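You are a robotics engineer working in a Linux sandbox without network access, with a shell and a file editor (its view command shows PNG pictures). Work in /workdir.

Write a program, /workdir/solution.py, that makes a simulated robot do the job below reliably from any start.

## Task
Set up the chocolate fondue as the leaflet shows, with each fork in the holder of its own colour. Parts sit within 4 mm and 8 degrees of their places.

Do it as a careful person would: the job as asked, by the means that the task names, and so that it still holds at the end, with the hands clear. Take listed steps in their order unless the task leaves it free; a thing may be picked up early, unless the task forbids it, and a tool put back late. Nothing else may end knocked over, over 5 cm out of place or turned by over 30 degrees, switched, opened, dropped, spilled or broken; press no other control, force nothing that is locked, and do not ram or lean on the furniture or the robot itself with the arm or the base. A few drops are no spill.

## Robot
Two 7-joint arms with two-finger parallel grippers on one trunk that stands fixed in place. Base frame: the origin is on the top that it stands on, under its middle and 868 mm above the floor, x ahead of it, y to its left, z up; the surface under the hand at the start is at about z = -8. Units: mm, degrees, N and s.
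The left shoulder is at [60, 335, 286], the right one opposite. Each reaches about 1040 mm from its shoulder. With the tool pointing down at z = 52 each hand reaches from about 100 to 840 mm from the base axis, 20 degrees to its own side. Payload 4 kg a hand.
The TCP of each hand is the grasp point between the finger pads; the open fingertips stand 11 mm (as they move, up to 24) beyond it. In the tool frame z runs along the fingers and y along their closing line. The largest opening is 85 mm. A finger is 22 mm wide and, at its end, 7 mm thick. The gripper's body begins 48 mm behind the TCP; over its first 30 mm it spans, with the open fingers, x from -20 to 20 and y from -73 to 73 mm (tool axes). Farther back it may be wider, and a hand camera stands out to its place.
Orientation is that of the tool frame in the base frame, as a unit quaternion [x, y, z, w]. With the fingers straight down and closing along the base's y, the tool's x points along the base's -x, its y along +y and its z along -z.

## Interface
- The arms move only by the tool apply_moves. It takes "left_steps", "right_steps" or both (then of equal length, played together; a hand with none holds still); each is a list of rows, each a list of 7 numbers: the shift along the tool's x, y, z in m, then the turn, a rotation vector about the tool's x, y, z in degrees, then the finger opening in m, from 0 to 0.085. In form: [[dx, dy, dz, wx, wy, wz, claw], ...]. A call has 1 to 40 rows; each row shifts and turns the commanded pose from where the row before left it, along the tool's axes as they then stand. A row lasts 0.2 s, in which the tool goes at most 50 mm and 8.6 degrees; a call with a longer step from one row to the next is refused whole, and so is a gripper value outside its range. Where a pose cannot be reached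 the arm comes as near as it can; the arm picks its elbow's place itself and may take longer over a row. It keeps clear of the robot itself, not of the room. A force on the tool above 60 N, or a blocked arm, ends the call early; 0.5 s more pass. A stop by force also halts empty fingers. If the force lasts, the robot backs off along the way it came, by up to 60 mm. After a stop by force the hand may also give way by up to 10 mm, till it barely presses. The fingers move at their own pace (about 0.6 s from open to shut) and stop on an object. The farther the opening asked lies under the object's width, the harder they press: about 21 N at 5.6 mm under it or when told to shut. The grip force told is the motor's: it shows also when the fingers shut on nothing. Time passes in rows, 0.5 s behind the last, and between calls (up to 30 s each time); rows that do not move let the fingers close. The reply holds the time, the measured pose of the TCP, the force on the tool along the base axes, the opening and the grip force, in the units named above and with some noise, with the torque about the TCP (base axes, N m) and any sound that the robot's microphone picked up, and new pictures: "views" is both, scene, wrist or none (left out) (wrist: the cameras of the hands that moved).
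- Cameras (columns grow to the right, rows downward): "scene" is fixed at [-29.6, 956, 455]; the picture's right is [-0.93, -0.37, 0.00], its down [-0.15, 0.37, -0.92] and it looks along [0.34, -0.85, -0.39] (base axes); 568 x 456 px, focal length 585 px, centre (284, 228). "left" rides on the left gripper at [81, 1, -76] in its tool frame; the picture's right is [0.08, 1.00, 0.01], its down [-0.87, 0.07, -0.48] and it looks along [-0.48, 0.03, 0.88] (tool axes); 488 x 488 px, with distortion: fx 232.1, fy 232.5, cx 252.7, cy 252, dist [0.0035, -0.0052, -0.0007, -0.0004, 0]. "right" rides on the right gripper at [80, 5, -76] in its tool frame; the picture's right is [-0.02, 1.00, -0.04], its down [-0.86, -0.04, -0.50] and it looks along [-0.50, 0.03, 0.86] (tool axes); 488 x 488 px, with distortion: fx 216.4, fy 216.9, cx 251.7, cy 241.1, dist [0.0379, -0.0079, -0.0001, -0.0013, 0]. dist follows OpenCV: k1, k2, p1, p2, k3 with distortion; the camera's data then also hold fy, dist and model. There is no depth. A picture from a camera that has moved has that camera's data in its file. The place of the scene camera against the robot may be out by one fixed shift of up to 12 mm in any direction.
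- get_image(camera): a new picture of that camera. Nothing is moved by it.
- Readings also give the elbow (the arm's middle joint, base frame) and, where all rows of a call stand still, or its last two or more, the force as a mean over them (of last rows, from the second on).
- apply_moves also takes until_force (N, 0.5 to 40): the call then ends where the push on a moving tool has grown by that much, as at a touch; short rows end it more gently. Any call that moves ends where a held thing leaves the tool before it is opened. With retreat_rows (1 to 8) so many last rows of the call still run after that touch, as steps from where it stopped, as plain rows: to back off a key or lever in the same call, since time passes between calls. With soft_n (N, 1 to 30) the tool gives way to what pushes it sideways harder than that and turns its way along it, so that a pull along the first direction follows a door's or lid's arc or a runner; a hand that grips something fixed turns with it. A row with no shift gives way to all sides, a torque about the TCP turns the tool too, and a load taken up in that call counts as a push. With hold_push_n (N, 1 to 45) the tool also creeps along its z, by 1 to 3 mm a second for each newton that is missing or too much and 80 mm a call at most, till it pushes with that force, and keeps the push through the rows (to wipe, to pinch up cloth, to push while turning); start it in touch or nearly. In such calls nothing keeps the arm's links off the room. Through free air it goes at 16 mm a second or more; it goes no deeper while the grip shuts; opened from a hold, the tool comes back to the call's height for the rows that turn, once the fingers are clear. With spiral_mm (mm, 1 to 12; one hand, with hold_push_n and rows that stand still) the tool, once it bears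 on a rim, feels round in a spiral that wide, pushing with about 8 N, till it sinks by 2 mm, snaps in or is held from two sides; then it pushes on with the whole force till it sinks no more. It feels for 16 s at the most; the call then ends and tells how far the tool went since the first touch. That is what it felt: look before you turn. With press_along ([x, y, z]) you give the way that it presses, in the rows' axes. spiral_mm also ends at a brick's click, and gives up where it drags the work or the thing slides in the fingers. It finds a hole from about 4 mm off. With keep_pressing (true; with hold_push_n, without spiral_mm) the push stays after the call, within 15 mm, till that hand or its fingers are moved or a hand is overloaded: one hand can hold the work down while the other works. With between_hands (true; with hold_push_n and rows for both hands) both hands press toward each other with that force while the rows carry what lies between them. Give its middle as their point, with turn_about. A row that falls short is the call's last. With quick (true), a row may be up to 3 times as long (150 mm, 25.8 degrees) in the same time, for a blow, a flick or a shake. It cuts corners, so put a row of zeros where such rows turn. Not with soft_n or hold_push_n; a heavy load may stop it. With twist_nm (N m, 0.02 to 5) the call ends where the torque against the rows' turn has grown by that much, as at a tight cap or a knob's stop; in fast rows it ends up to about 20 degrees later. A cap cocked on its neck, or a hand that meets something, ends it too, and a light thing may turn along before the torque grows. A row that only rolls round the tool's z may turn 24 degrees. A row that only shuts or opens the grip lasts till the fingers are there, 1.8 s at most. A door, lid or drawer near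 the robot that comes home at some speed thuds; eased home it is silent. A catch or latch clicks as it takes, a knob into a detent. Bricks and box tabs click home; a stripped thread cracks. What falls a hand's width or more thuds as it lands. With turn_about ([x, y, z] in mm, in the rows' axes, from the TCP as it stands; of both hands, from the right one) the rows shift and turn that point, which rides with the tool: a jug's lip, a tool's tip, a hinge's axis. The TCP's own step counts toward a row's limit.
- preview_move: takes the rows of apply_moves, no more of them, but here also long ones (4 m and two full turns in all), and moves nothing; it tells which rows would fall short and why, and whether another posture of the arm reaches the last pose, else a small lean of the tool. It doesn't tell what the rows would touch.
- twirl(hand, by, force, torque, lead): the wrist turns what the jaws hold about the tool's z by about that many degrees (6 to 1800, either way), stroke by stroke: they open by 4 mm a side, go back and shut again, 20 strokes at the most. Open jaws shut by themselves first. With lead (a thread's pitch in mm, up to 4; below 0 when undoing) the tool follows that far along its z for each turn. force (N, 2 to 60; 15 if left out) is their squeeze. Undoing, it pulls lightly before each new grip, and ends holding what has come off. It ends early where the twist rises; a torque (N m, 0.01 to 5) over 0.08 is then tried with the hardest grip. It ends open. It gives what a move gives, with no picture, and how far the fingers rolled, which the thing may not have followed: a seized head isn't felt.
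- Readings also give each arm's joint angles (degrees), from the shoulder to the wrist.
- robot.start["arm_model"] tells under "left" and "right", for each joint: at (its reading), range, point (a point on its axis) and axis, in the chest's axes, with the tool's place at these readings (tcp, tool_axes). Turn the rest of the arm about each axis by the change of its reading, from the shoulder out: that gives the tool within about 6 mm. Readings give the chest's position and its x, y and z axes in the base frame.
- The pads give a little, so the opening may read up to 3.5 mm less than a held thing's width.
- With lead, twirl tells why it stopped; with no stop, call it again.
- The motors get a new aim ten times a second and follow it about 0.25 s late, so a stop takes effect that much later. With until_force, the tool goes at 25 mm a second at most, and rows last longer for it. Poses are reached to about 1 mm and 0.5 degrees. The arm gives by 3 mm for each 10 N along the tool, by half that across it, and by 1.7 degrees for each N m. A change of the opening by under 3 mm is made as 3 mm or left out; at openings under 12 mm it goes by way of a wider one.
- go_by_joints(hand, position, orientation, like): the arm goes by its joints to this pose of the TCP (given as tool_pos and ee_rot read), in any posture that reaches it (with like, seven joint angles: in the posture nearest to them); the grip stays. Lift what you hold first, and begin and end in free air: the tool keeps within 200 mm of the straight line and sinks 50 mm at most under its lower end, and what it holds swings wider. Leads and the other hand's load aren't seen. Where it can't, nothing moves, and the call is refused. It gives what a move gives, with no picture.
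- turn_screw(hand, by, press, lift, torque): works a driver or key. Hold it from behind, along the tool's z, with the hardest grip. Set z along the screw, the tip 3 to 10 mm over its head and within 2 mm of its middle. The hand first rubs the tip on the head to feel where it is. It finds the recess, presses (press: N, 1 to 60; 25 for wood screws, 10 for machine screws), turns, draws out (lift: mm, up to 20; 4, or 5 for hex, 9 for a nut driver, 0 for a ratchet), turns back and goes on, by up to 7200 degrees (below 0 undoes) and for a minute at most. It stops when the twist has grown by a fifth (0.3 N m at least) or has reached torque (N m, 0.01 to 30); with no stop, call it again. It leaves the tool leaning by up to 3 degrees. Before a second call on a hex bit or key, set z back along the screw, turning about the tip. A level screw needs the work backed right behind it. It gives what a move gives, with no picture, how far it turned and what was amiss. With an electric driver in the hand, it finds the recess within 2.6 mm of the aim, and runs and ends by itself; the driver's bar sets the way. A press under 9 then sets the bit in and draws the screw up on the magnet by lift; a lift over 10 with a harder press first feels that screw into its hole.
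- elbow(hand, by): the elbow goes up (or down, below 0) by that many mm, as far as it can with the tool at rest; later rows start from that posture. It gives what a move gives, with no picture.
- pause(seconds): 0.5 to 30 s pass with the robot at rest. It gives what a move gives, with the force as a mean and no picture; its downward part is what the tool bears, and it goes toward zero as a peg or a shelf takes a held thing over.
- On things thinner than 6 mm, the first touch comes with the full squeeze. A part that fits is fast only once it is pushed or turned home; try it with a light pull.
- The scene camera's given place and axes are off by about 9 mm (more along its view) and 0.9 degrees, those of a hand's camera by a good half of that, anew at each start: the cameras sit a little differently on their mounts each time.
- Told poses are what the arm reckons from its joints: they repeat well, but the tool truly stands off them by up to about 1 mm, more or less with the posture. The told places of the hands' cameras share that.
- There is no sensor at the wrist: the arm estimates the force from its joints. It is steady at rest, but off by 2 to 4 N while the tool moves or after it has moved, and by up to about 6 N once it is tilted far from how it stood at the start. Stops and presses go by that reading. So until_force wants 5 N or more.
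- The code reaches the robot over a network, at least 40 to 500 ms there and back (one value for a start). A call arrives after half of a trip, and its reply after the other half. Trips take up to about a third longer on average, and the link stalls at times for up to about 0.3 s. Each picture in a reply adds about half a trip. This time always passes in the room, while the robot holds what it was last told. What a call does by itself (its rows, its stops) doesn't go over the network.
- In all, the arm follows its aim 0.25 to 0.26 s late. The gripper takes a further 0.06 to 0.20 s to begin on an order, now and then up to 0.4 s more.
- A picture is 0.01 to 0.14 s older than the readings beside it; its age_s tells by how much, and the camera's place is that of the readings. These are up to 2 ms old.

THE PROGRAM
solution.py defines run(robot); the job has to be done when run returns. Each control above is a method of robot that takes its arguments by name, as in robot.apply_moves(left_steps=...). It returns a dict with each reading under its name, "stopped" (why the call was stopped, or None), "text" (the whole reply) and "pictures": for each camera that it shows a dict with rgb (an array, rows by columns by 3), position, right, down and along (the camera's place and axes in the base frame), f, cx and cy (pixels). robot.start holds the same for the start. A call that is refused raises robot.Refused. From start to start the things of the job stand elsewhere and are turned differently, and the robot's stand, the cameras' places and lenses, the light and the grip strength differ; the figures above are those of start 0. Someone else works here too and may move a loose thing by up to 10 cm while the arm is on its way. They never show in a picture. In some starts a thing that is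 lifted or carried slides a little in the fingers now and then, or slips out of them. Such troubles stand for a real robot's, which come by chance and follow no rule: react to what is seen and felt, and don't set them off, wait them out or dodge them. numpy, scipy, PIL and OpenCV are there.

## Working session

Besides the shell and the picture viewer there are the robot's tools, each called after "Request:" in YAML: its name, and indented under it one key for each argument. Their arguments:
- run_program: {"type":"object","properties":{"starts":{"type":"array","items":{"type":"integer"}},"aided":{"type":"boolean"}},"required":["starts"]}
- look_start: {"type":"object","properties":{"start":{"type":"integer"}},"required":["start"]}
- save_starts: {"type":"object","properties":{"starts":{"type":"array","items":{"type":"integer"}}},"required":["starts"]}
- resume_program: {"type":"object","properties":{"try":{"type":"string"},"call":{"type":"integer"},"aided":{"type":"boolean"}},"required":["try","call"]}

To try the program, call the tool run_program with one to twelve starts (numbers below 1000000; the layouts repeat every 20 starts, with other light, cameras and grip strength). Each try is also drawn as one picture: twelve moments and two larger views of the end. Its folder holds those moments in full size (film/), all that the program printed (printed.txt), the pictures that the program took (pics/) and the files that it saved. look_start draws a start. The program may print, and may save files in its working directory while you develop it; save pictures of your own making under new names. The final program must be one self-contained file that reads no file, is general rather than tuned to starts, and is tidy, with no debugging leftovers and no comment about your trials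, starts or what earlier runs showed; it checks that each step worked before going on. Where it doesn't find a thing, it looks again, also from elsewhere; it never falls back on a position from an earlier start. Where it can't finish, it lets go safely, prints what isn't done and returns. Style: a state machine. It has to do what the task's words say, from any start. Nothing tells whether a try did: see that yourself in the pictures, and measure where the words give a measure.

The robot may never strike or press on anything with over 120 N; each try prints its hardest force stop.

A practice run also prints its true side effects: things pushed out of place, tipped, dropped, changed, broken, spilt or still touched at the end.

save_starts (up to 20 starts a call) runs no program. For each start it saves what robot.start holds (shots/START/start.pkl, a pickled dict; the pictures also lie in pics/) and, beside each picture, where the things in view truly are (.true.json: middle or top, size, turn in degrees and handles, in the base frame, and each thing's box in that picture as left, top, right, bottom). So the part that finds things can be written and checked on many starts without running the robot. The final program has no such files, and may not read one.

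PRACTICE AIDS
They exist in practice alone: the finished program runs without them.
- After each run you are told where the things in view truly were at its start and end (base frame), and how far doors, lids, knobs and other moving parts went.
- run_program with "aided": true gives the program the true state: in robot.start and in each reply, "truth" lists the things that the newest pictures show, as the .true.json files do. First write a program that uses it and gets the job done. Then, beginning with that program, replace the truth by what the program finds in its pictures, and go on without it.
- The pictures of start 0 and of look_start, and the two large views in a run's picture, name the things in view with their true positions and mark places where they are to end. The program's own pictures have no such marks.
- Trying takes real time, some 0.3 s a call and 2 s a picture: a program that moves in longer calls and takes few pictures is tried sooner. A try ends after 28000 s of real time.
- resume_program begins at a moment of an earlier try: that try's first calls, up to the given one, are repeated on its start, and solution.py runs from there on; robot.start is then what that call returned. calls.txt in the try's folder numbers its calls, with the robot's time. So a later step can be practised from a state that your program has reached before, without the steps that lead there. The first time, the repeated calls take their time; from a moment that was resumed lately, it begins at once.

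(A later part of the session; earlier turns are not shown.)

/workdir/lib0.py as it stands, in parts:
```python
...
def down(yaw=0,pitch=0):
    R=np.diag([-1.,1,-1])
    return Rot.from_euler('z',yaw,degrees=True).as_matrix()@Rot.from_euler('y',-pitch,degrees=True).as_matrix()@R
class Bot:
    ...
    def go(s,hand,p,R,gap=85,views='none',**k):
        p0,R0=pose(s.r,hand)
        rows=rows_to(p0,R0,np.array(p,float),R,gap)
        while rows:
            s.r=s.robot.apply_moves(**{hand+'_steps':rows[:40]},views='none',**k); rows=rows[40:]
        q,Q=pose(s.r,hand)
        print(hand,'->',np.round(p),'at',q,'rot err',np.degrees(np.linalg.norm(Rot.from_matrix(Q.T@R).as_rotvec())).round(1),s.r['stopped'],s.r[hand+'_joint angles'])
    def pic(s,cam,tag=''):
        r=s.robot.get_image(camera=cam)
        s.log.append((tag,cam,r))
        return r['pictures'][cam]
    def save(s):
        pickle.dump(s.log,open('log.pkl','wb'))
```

View /workdir/v/a.png

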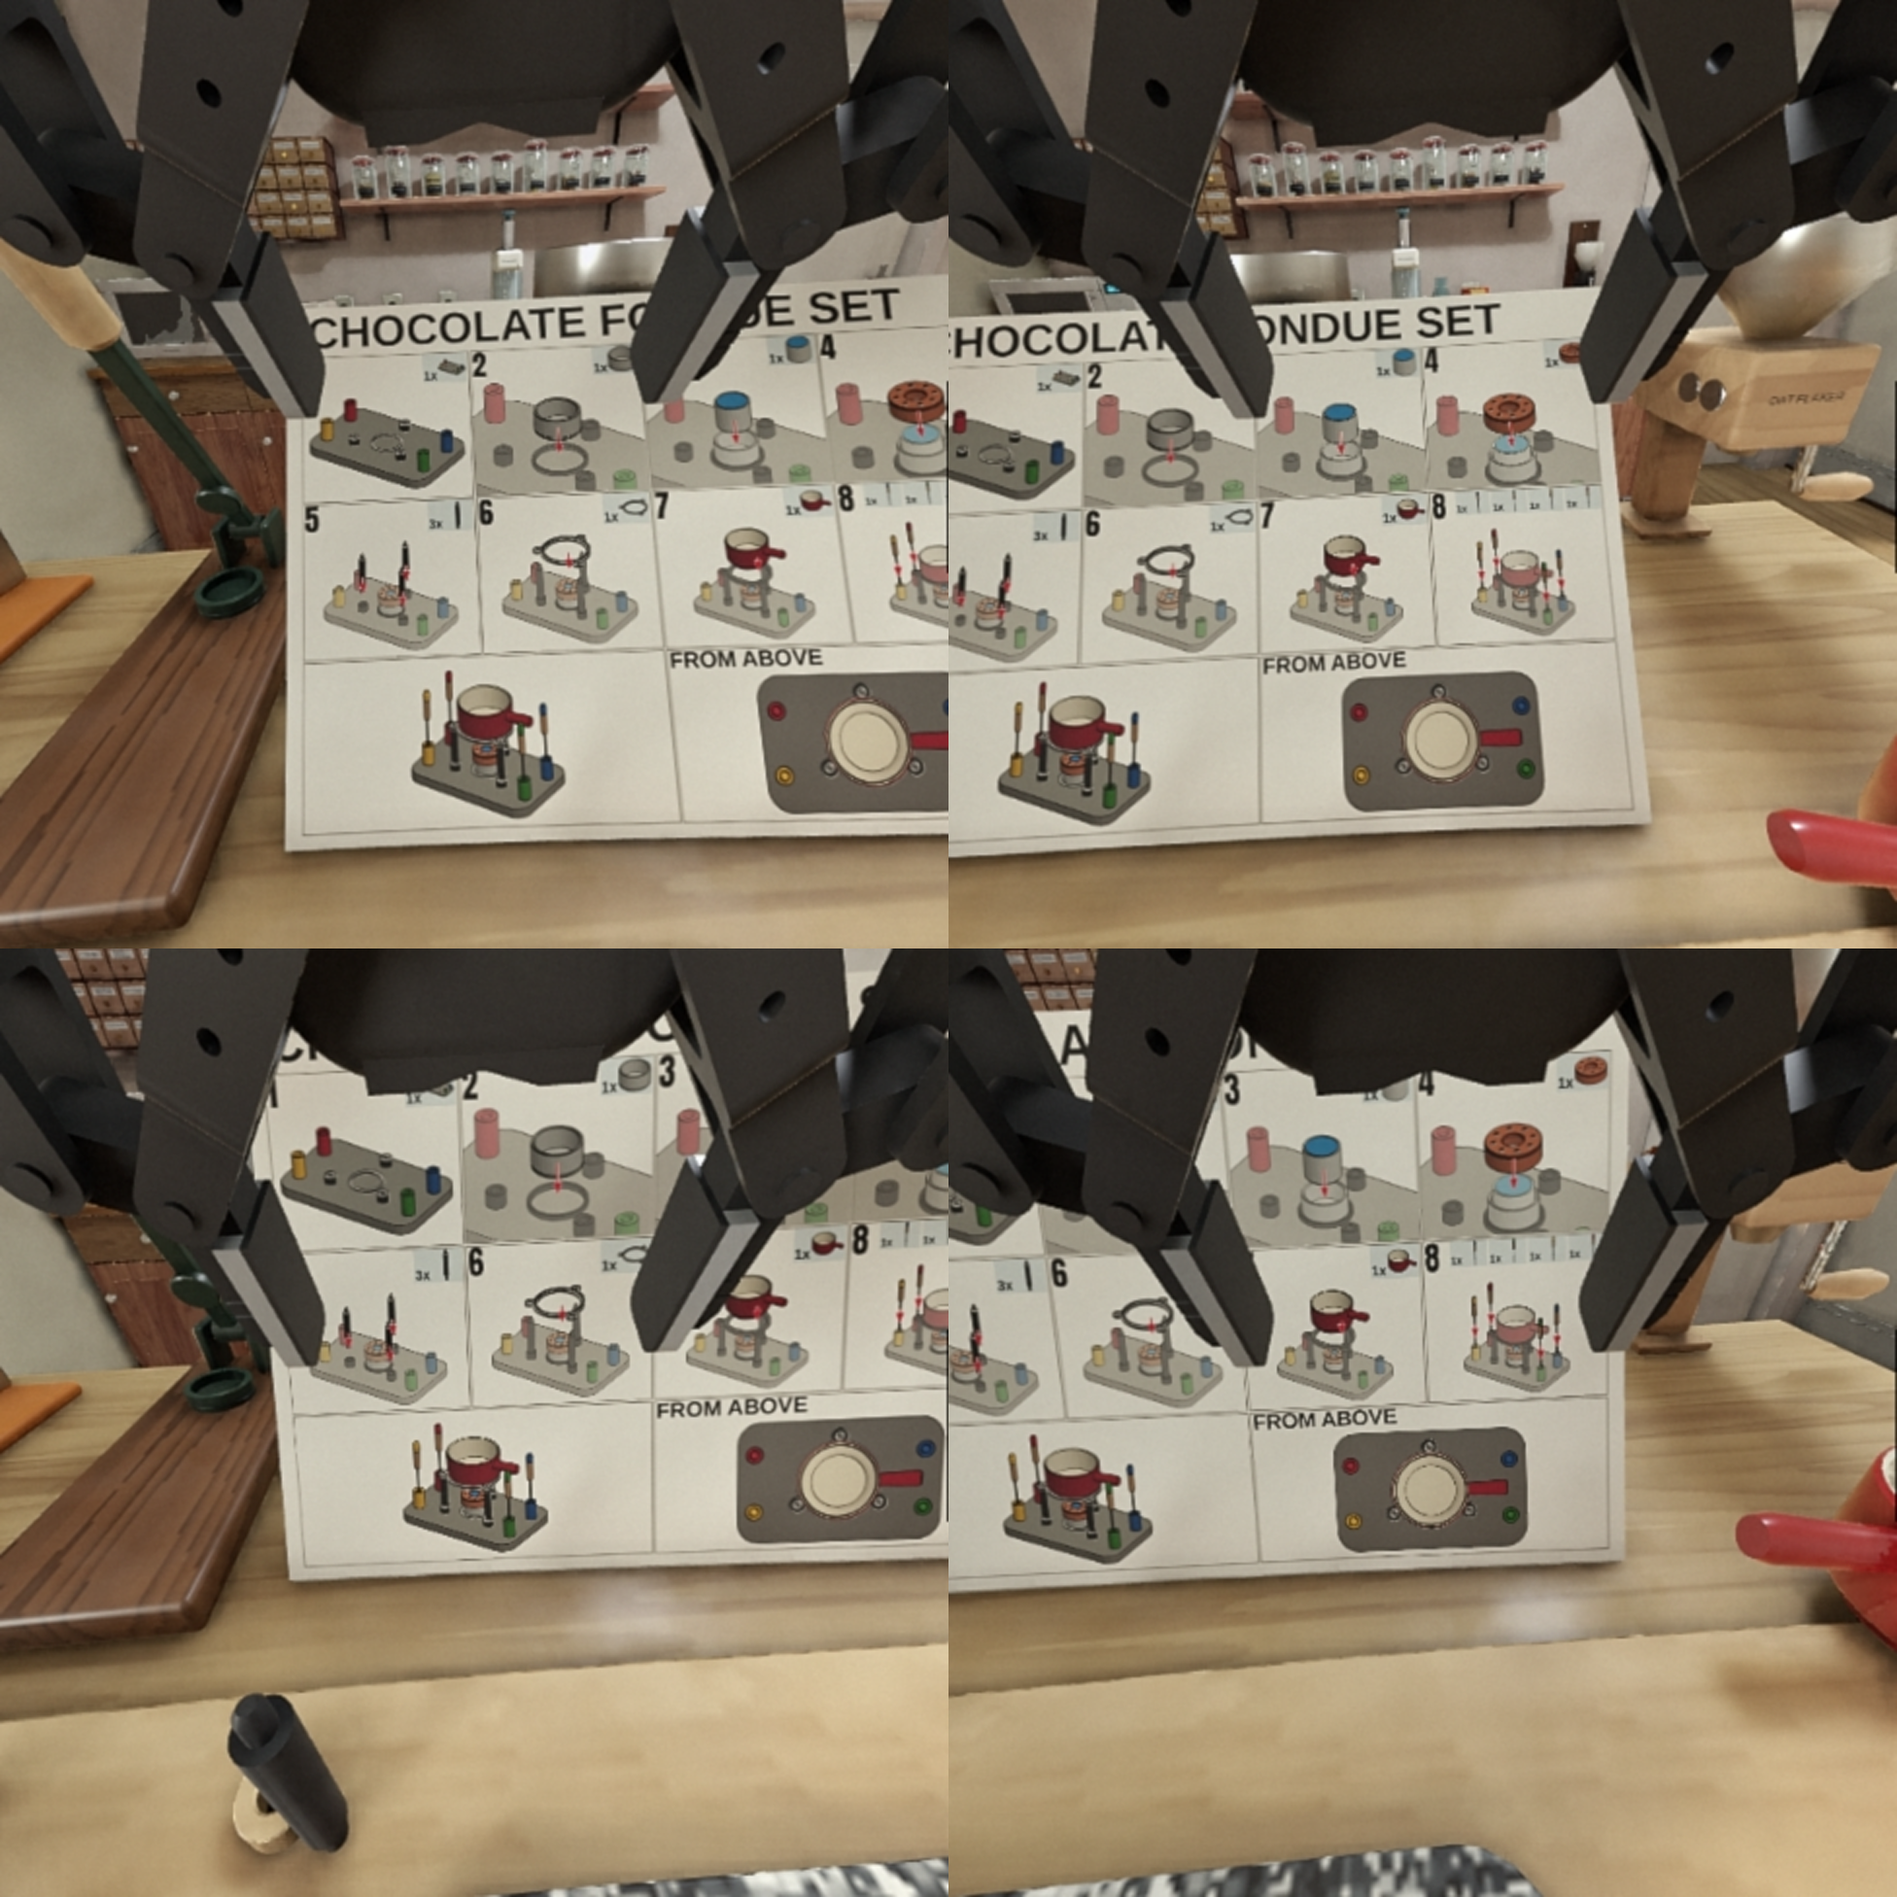

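```bash
cd /workdir; cat > body.py <<'E'
CAMOFF=np.array([80.,0,-76])
def look(b,hand,target,dist,yaw,pitch,off=0,tag=''):
    """camera at dist from target, tool pitched"""
    R=down(yaw,pitch)
    a=np.radians(30-off)
    al=R@np.array([-np.sin(a),0,np.cos(a)])
    cam=np.array(target,float)-dist*al
    p=cam-R@CAMOFF
    b.go(hand,p,R)
    b.robot.pause(seconds=0.5)
    b.pic(hand,tag)
def run(robot):
    b=Bot(robot)
    # left: burner parts, legs, ring
    b.go('right',[373,-200,330],down())
    look(b,'left',[203,465,15],130,0,0,15,'flame')
    look(b,'left',[203,465,15],130,0,20,10,'flame')
    b.go('left',[260,465,150],down())
    look(b,'left',[269,489,25],130,0,0,15,'tub')
    look(b,'left',[269,489,25],130,0,25,15,'tub')
    b.go('left',[320,450,150],down())
    look(b,'left',[318,389,20],160,0,0,15,'ring')
    look(b,'left',[318,389,20],170,0,25,15,'ring')
    b.go('left',[280,330,180],down())
    look(b,'left',[225,268,20],190,0,-10,25,'cup')
    look(b,'left',[313,238,60],170,0,10,15,'legs')
    b.go('left',[320,300,200],down(-45))
    look(b,'left',[313,238,50],170,-80,25,15,'legs')
    b.go('left',[320,200,200],down(-45))
    look(b,'left',[283,75,30],200,-30,0,25,'base')
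    look(b,'left',[283,75,30],140,-30,0,15,'base')
    look(b,'left',[283,75,30],150,-30,25,15,'base')
    b.go('left',[400,400,300],down())
    look(b,'right',[245,-210,100],230,0,0,15,'forks')
    b.go('right',[330,-200,260],down(45))
    look(b,'right',[241,-126,100],190,60,25,15,'forks')
    b.go('right',[400,-230,260],down(0))
    look(b,'right',[452,-260,50],200,0,0,15,'pot')
    b.go('right',[450,-300,260],down(60))
    look(b,'right',[452,-260,40],200,80,30,15,'pot')
    b.go('right',[450,-300,260],down(60))
    b.save()
E
cat lib0.py body.py > solution.py
cat > mont.py <<'E'
import sys,cv2,numpy as np,pickle
def mont(ims,out,cols=2,scale=2):
    ims=[cv2.resize(i,None,fx=scale,fy=scale,interpolation=cv2.INTER_CUBIC) for i in ims]
    h=max(i.shape[0] for i in ims);w=max(i.shape[1] for i in ims)
    ims=[cv2.copyMakeBorder(i,0,h-i.shape[0],0,w-i.shape[1],cv2.BORDER_CONSTANT) for i in ims]
    while len(ims)%cols: ims.append(np.zeros_like(ims[0]))
    cv2.imwrite(out,np.vstack([np.hstack(ims[i:i+cols]) for i in range(0,len(ims),cols)])[:,:,::-1])
E
```

```text
(no output)
```

Request:
run_program:
  starts: [0]
  aided: true

```text
start 0: the program ran to its end; ended at 82 s after 59 calls; force stops 0; side effects: none; picture: runs/003_start0/film.png
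truly, at the start (base frame, mm): burner cup middle [225.0, 268.0, 16.0], turned 160.0 degrees; fuel paste tub middle [269.0, 489.0, 20.0], turned 49.0 degrees; flame ring middle [203.0, 465.0, 13.0], turned -59.0 degrees; iron leg middle [261.0, 240.0, 53.0], turned -100.0 degrees; iron leg middle [313.0, 238.0, 53.0], turned -110.0 degrees; iron leg middle [378.0, 233.0, 53.0], turned -121.0 degrees; pot ring middle [318.0, 389.0, 19.0], turned 20.0 degrees; chocolate pot middle [452.0, -234.0, 37.0], turned 86.0 degrees; green dipping fork middle [241.0, -126.0, 80.0], turned 170.0 degrees; red dipping fork middle [244.0, -185.0, 80.0], turned -87.0 degrees; nutcracker lever middle [639.0, 396.0, 211.0], turned to -0.0 degrees (shut 0.0, open 62.0); citrus press lever middle [630.0, 646.0, 332.0], turned to -0.0 degrees (shut 0.0, open 65.0); granite base middle [283.0, 75.0, 32.0], turned -87.0 degrees; leaflet middle [586.0, 79.0, 124.0], turned -89.0 degrees; fondue board middle [303.0, 76.0, 17.0], turned -87.0 degrees; orange half middle [338.0, 599.0, 22.0], turned 93.0 degrees
truly, at the end (base frame, mm): burner cup middle [225.0, 268.0, 16.0], turned 160.0 degrees; fuel paste tub middle [269.0, 489.0, 20.0], turned 49.0 degrees; flame ring middle [203.0, 465.0, 13.0], turned -59.0 degrees; iron leg middle [261.0, 240.0, 53.0], turned -100.0 degrees; iron leg middle [313.0, 238.0, 53.0], turned -110.0 degrees; iron leg middle [378.0, 233.0, 53.0], turned -121.0 degrees; pot ring middle [318.0, 389.0, 19.0], turned 20.0 degrees; chocolate pot middle [452.0, -234.0, 37.0], turned 86.0 degrees; green dipping fork middle [241.0, -126.0, 80.0], turned 170.0 degrees; red dipping fork middle [244.0, -185.0, 80.0], turned -87.0 degrees; blue dipping fork middle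 [248.0, -244.0, 80.0], turned -87.0 degrees; yellow dipping fork middle [251.0, -303.0, 80.0], turned -87.0 degrees; nutcracker lever middle [639.0, 396.0, 211.0], turned to -0.0 degrees (shut 0.0, open 62.0); oat flaker crank middle [726.0, -390.0, 89.0], turned to 0.0 degrees (shut 0.0, open 360.0); orange half middle [338.0, 599.0, 22.0], turned 93.0 degrees; nutcracker middle [606.0, 394.0, 31.0], turned -87.0 degrees
truly, parts that move: nutcracker lever turns from 0 (shut) to 62 (open) degrees: -0 at the start, -0 to -0 on the way, -0 at the end; citrus press lever turns from 0 (shut) to 65 (open) degrees: -0 at the start, -0 to -0 on the way, -0 at the end; oat flaker crank turns from 0 (shut) to 360 (open) degrees: 0 at the start, 0 to 0 on the way, 0 at the end
, -133.2]
left -> [290. 489.  90.] at [298.8 489.3  85.1] rot err 8.4 None [-67.4, 21.0, -25.3, 145.0, -36.3, 4.8, -99.5]
left -> [320 450 150] at [319.9 449.6 149.9] rot err 0.4 None [-8.4, 11.2, 19.3, 128.9, -5.6, 40.6, -148.7]
left -> [357. 389.  99.] at [356.7 388.8  97.9] rot err 0.5 None [0.3, 20.6, 15.0, 130.0, -10.5, 30.9, -157.0]
left -> [313. 389. 115.] at [332.8 388.9 107.9] rot err 11.3 None [-24.4, 12.0, -8.7, 145.1, -11.8, 10.1, -152.6]
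left -> [280 330 180] at [285.9 338.9 171.6] rot err 1.9 None [-6.4, -0.2, -2.6, 136.0, -1.3, 42.5, -175.2]
left -> [307. 268. 121.] at [306.7 267.3 120.5] rot err 0.8 None [42.1, 20.8, 38.4, 128.5, -18.1, 47.0, -170.2]
left -> [333. 238. 153.] at [332.9 238.7 153.5] rot err 0.6 None [89.4, 12.3, 79.0, 137.9, -20.2, 31.0, -175.5]
left -> [320 300 200] at [320.6 300.6 200.1] rot err 0.3 None [78.5, 2.6, 76.9, 128.0, -3.6, 51.5, -134.2]
left -> [312. 243. 145.] at [311.8 241.6 144.6] rot err 0.3 None [32.3, 13.4, 50.6, 141.3, -51.5, 47.0, -40.6]
left -> [320 200 200] at [319.7 200.4 199.9] rot err 0.3 None [94.3, 15.5, 82.4, 123.9, -18.5, 55.4, -136.6]
left -> [337.  44. 153.] at [337.1  43.7 153.9] rot err 0.3 None [90.5, 36.8, 68.5, 110.3, -39.8, 61.4, -154.6]
left -> [321.  53.  89.] at [321.4  53.3  89.5] rot err 0.3 None [87.9, 40.9, 62.0, 118.3, -48.2, 50.9, -147.9]
left -> [290.  71. 110.] at [290.4  70.6 110.3] rot err 0.2 None [98.4, 22.0, 51.3, 144.9, -109.2, 8.1, -94.9]
left -> [400 400 300] at [398.3 400.7 299.1] rot err 0.5 None [-70.9, 23.9, -81.6, 99.8, -156.1, -77.7, -15.7]
right -> [ 265. -210.  246.] at [ 265.  -210.4  246.5] rot err 0.2 None [32.0, -5.6, 1.8, 123.8, 0.3, 61.6, 149.6]
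right -> [ 330 -200  260] at [ 330.3 -200.7  259.4] rot err 0.6 None [140.8, -46.5, 68.7, 114.7, 42.0, 87.3, 142.0]
right -> [ 232. -141.  210.] at [ 235.7 -144.5  212.4] rot err 1.2 None [134.3, -45.1, 46.5, 145.1, 54.0, 58.4, 122.2]
right -> [ 400 -230  260] at [ 400.7 -230.5  258.6] rot err 0.5 None [136.1, -41.1, 82.7, 106.7, 40.7, 82.2, 117.3]
right -> [ 480. -260.  167.] at [ 480.1 -260.1  167.7] rot err 0.2 None [141.7, -52.9, 96.2, 104.1, 54.5, 76.8, 120.5]
right -> [ 450 -300  260] at [ 449.6 -300.9  260.2] rot err 0.4 None [134.6, -60.3, 69.4, 100.9, 56.1, 101.5, 175.6]
right -> [ 446. -294.  156.] at [ 446.8 -295.6  191.2] rot err 12.7 None [138.7, -95.5, 40.7, 113.5, 72.4, 117.5, 175.4]
right -> [ 450 -300  260] at [ 450.6 -299.7  260.7] rot err 0.3 None [142.5, -72.1, 56.6, 100.1, 63.4, 117.6, 165.5]
```

```bash
cd /workdir; head -8 runs/003_start0/printed.txt | cut -c1-200; python3 -c "
from mont import *
L=pickle.load(open('runs/003_start0/log.pkl','rb'))
ims=[r['pictures'][c] ['rgb'][::-1,::-1] for t,c,r in L]
print([t for t,c,r in L])
mont([i[170:] for i in ims[:6]],'v/a.png',2,2)
mont([i[130:] for i in ims[6:12]],'v/b.png',2,1.8)
mont([i[130:] for i in ims[12:]],'v/c.png',2,2)
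"
```

```text
right -> [ 373 -200  330] at [ 372.9 -199.1  329.5] rot err 0.0 None [29.1, 4.1, 7.2, 98.1, -0.6, 77.8, 158.2]
left -> [249. 465.  65.] at [249.2 465.2  64.8] rot err 0.2 None [-18.8, 21.7, 21.8, 144.7, -28.3, 16.8, -113.7]
left -> [221. 465.  71.] at [248.4 465.1  65.1] rot err 19.2 None [-28.8, 20.9, 10.0, 144.9, -16.8, 14.6, -125.6]
left -> [260 465 150] at [259.5 465.1 150. ] rot err 0.5 None [-14.5, 5.5, 21.4, 136.0, -2.8, 38.5, -142.3]
left -> [315. 489.  75.] at [315.8 488.6  74.3] rot err 0.5 None [-20.9, 24.3, 14.3, 131.8, -13.5, 25.5, -133.2]
left -> [290. 489.  90.] at [298.8 489.3  85.1] rot err 8.4 None [-67.4, 21.0, -25.3, 145.0, -36.3, 4.8, -99.5]
left -> [320 450 150] at [319.9 449.6 149.9] rot err 0.4 None [-8.4, 11.2, 19.3, 128.9, -5.6, 40.6, -148.7]
left -> [357. 389.  99.] at [356.7 388.8  97.9] rot err 0.5 None [0.3, 20.6, 15.0, 130.0, -10.5, 30.9, -157.0]
['flame', 'flame', 'tub', 'tub', 'ring', 'ring', 'cup', 'legs', 'legs', 'base', 'base', 'base', 'forks', 'forks', 'pot', 'pot']
```

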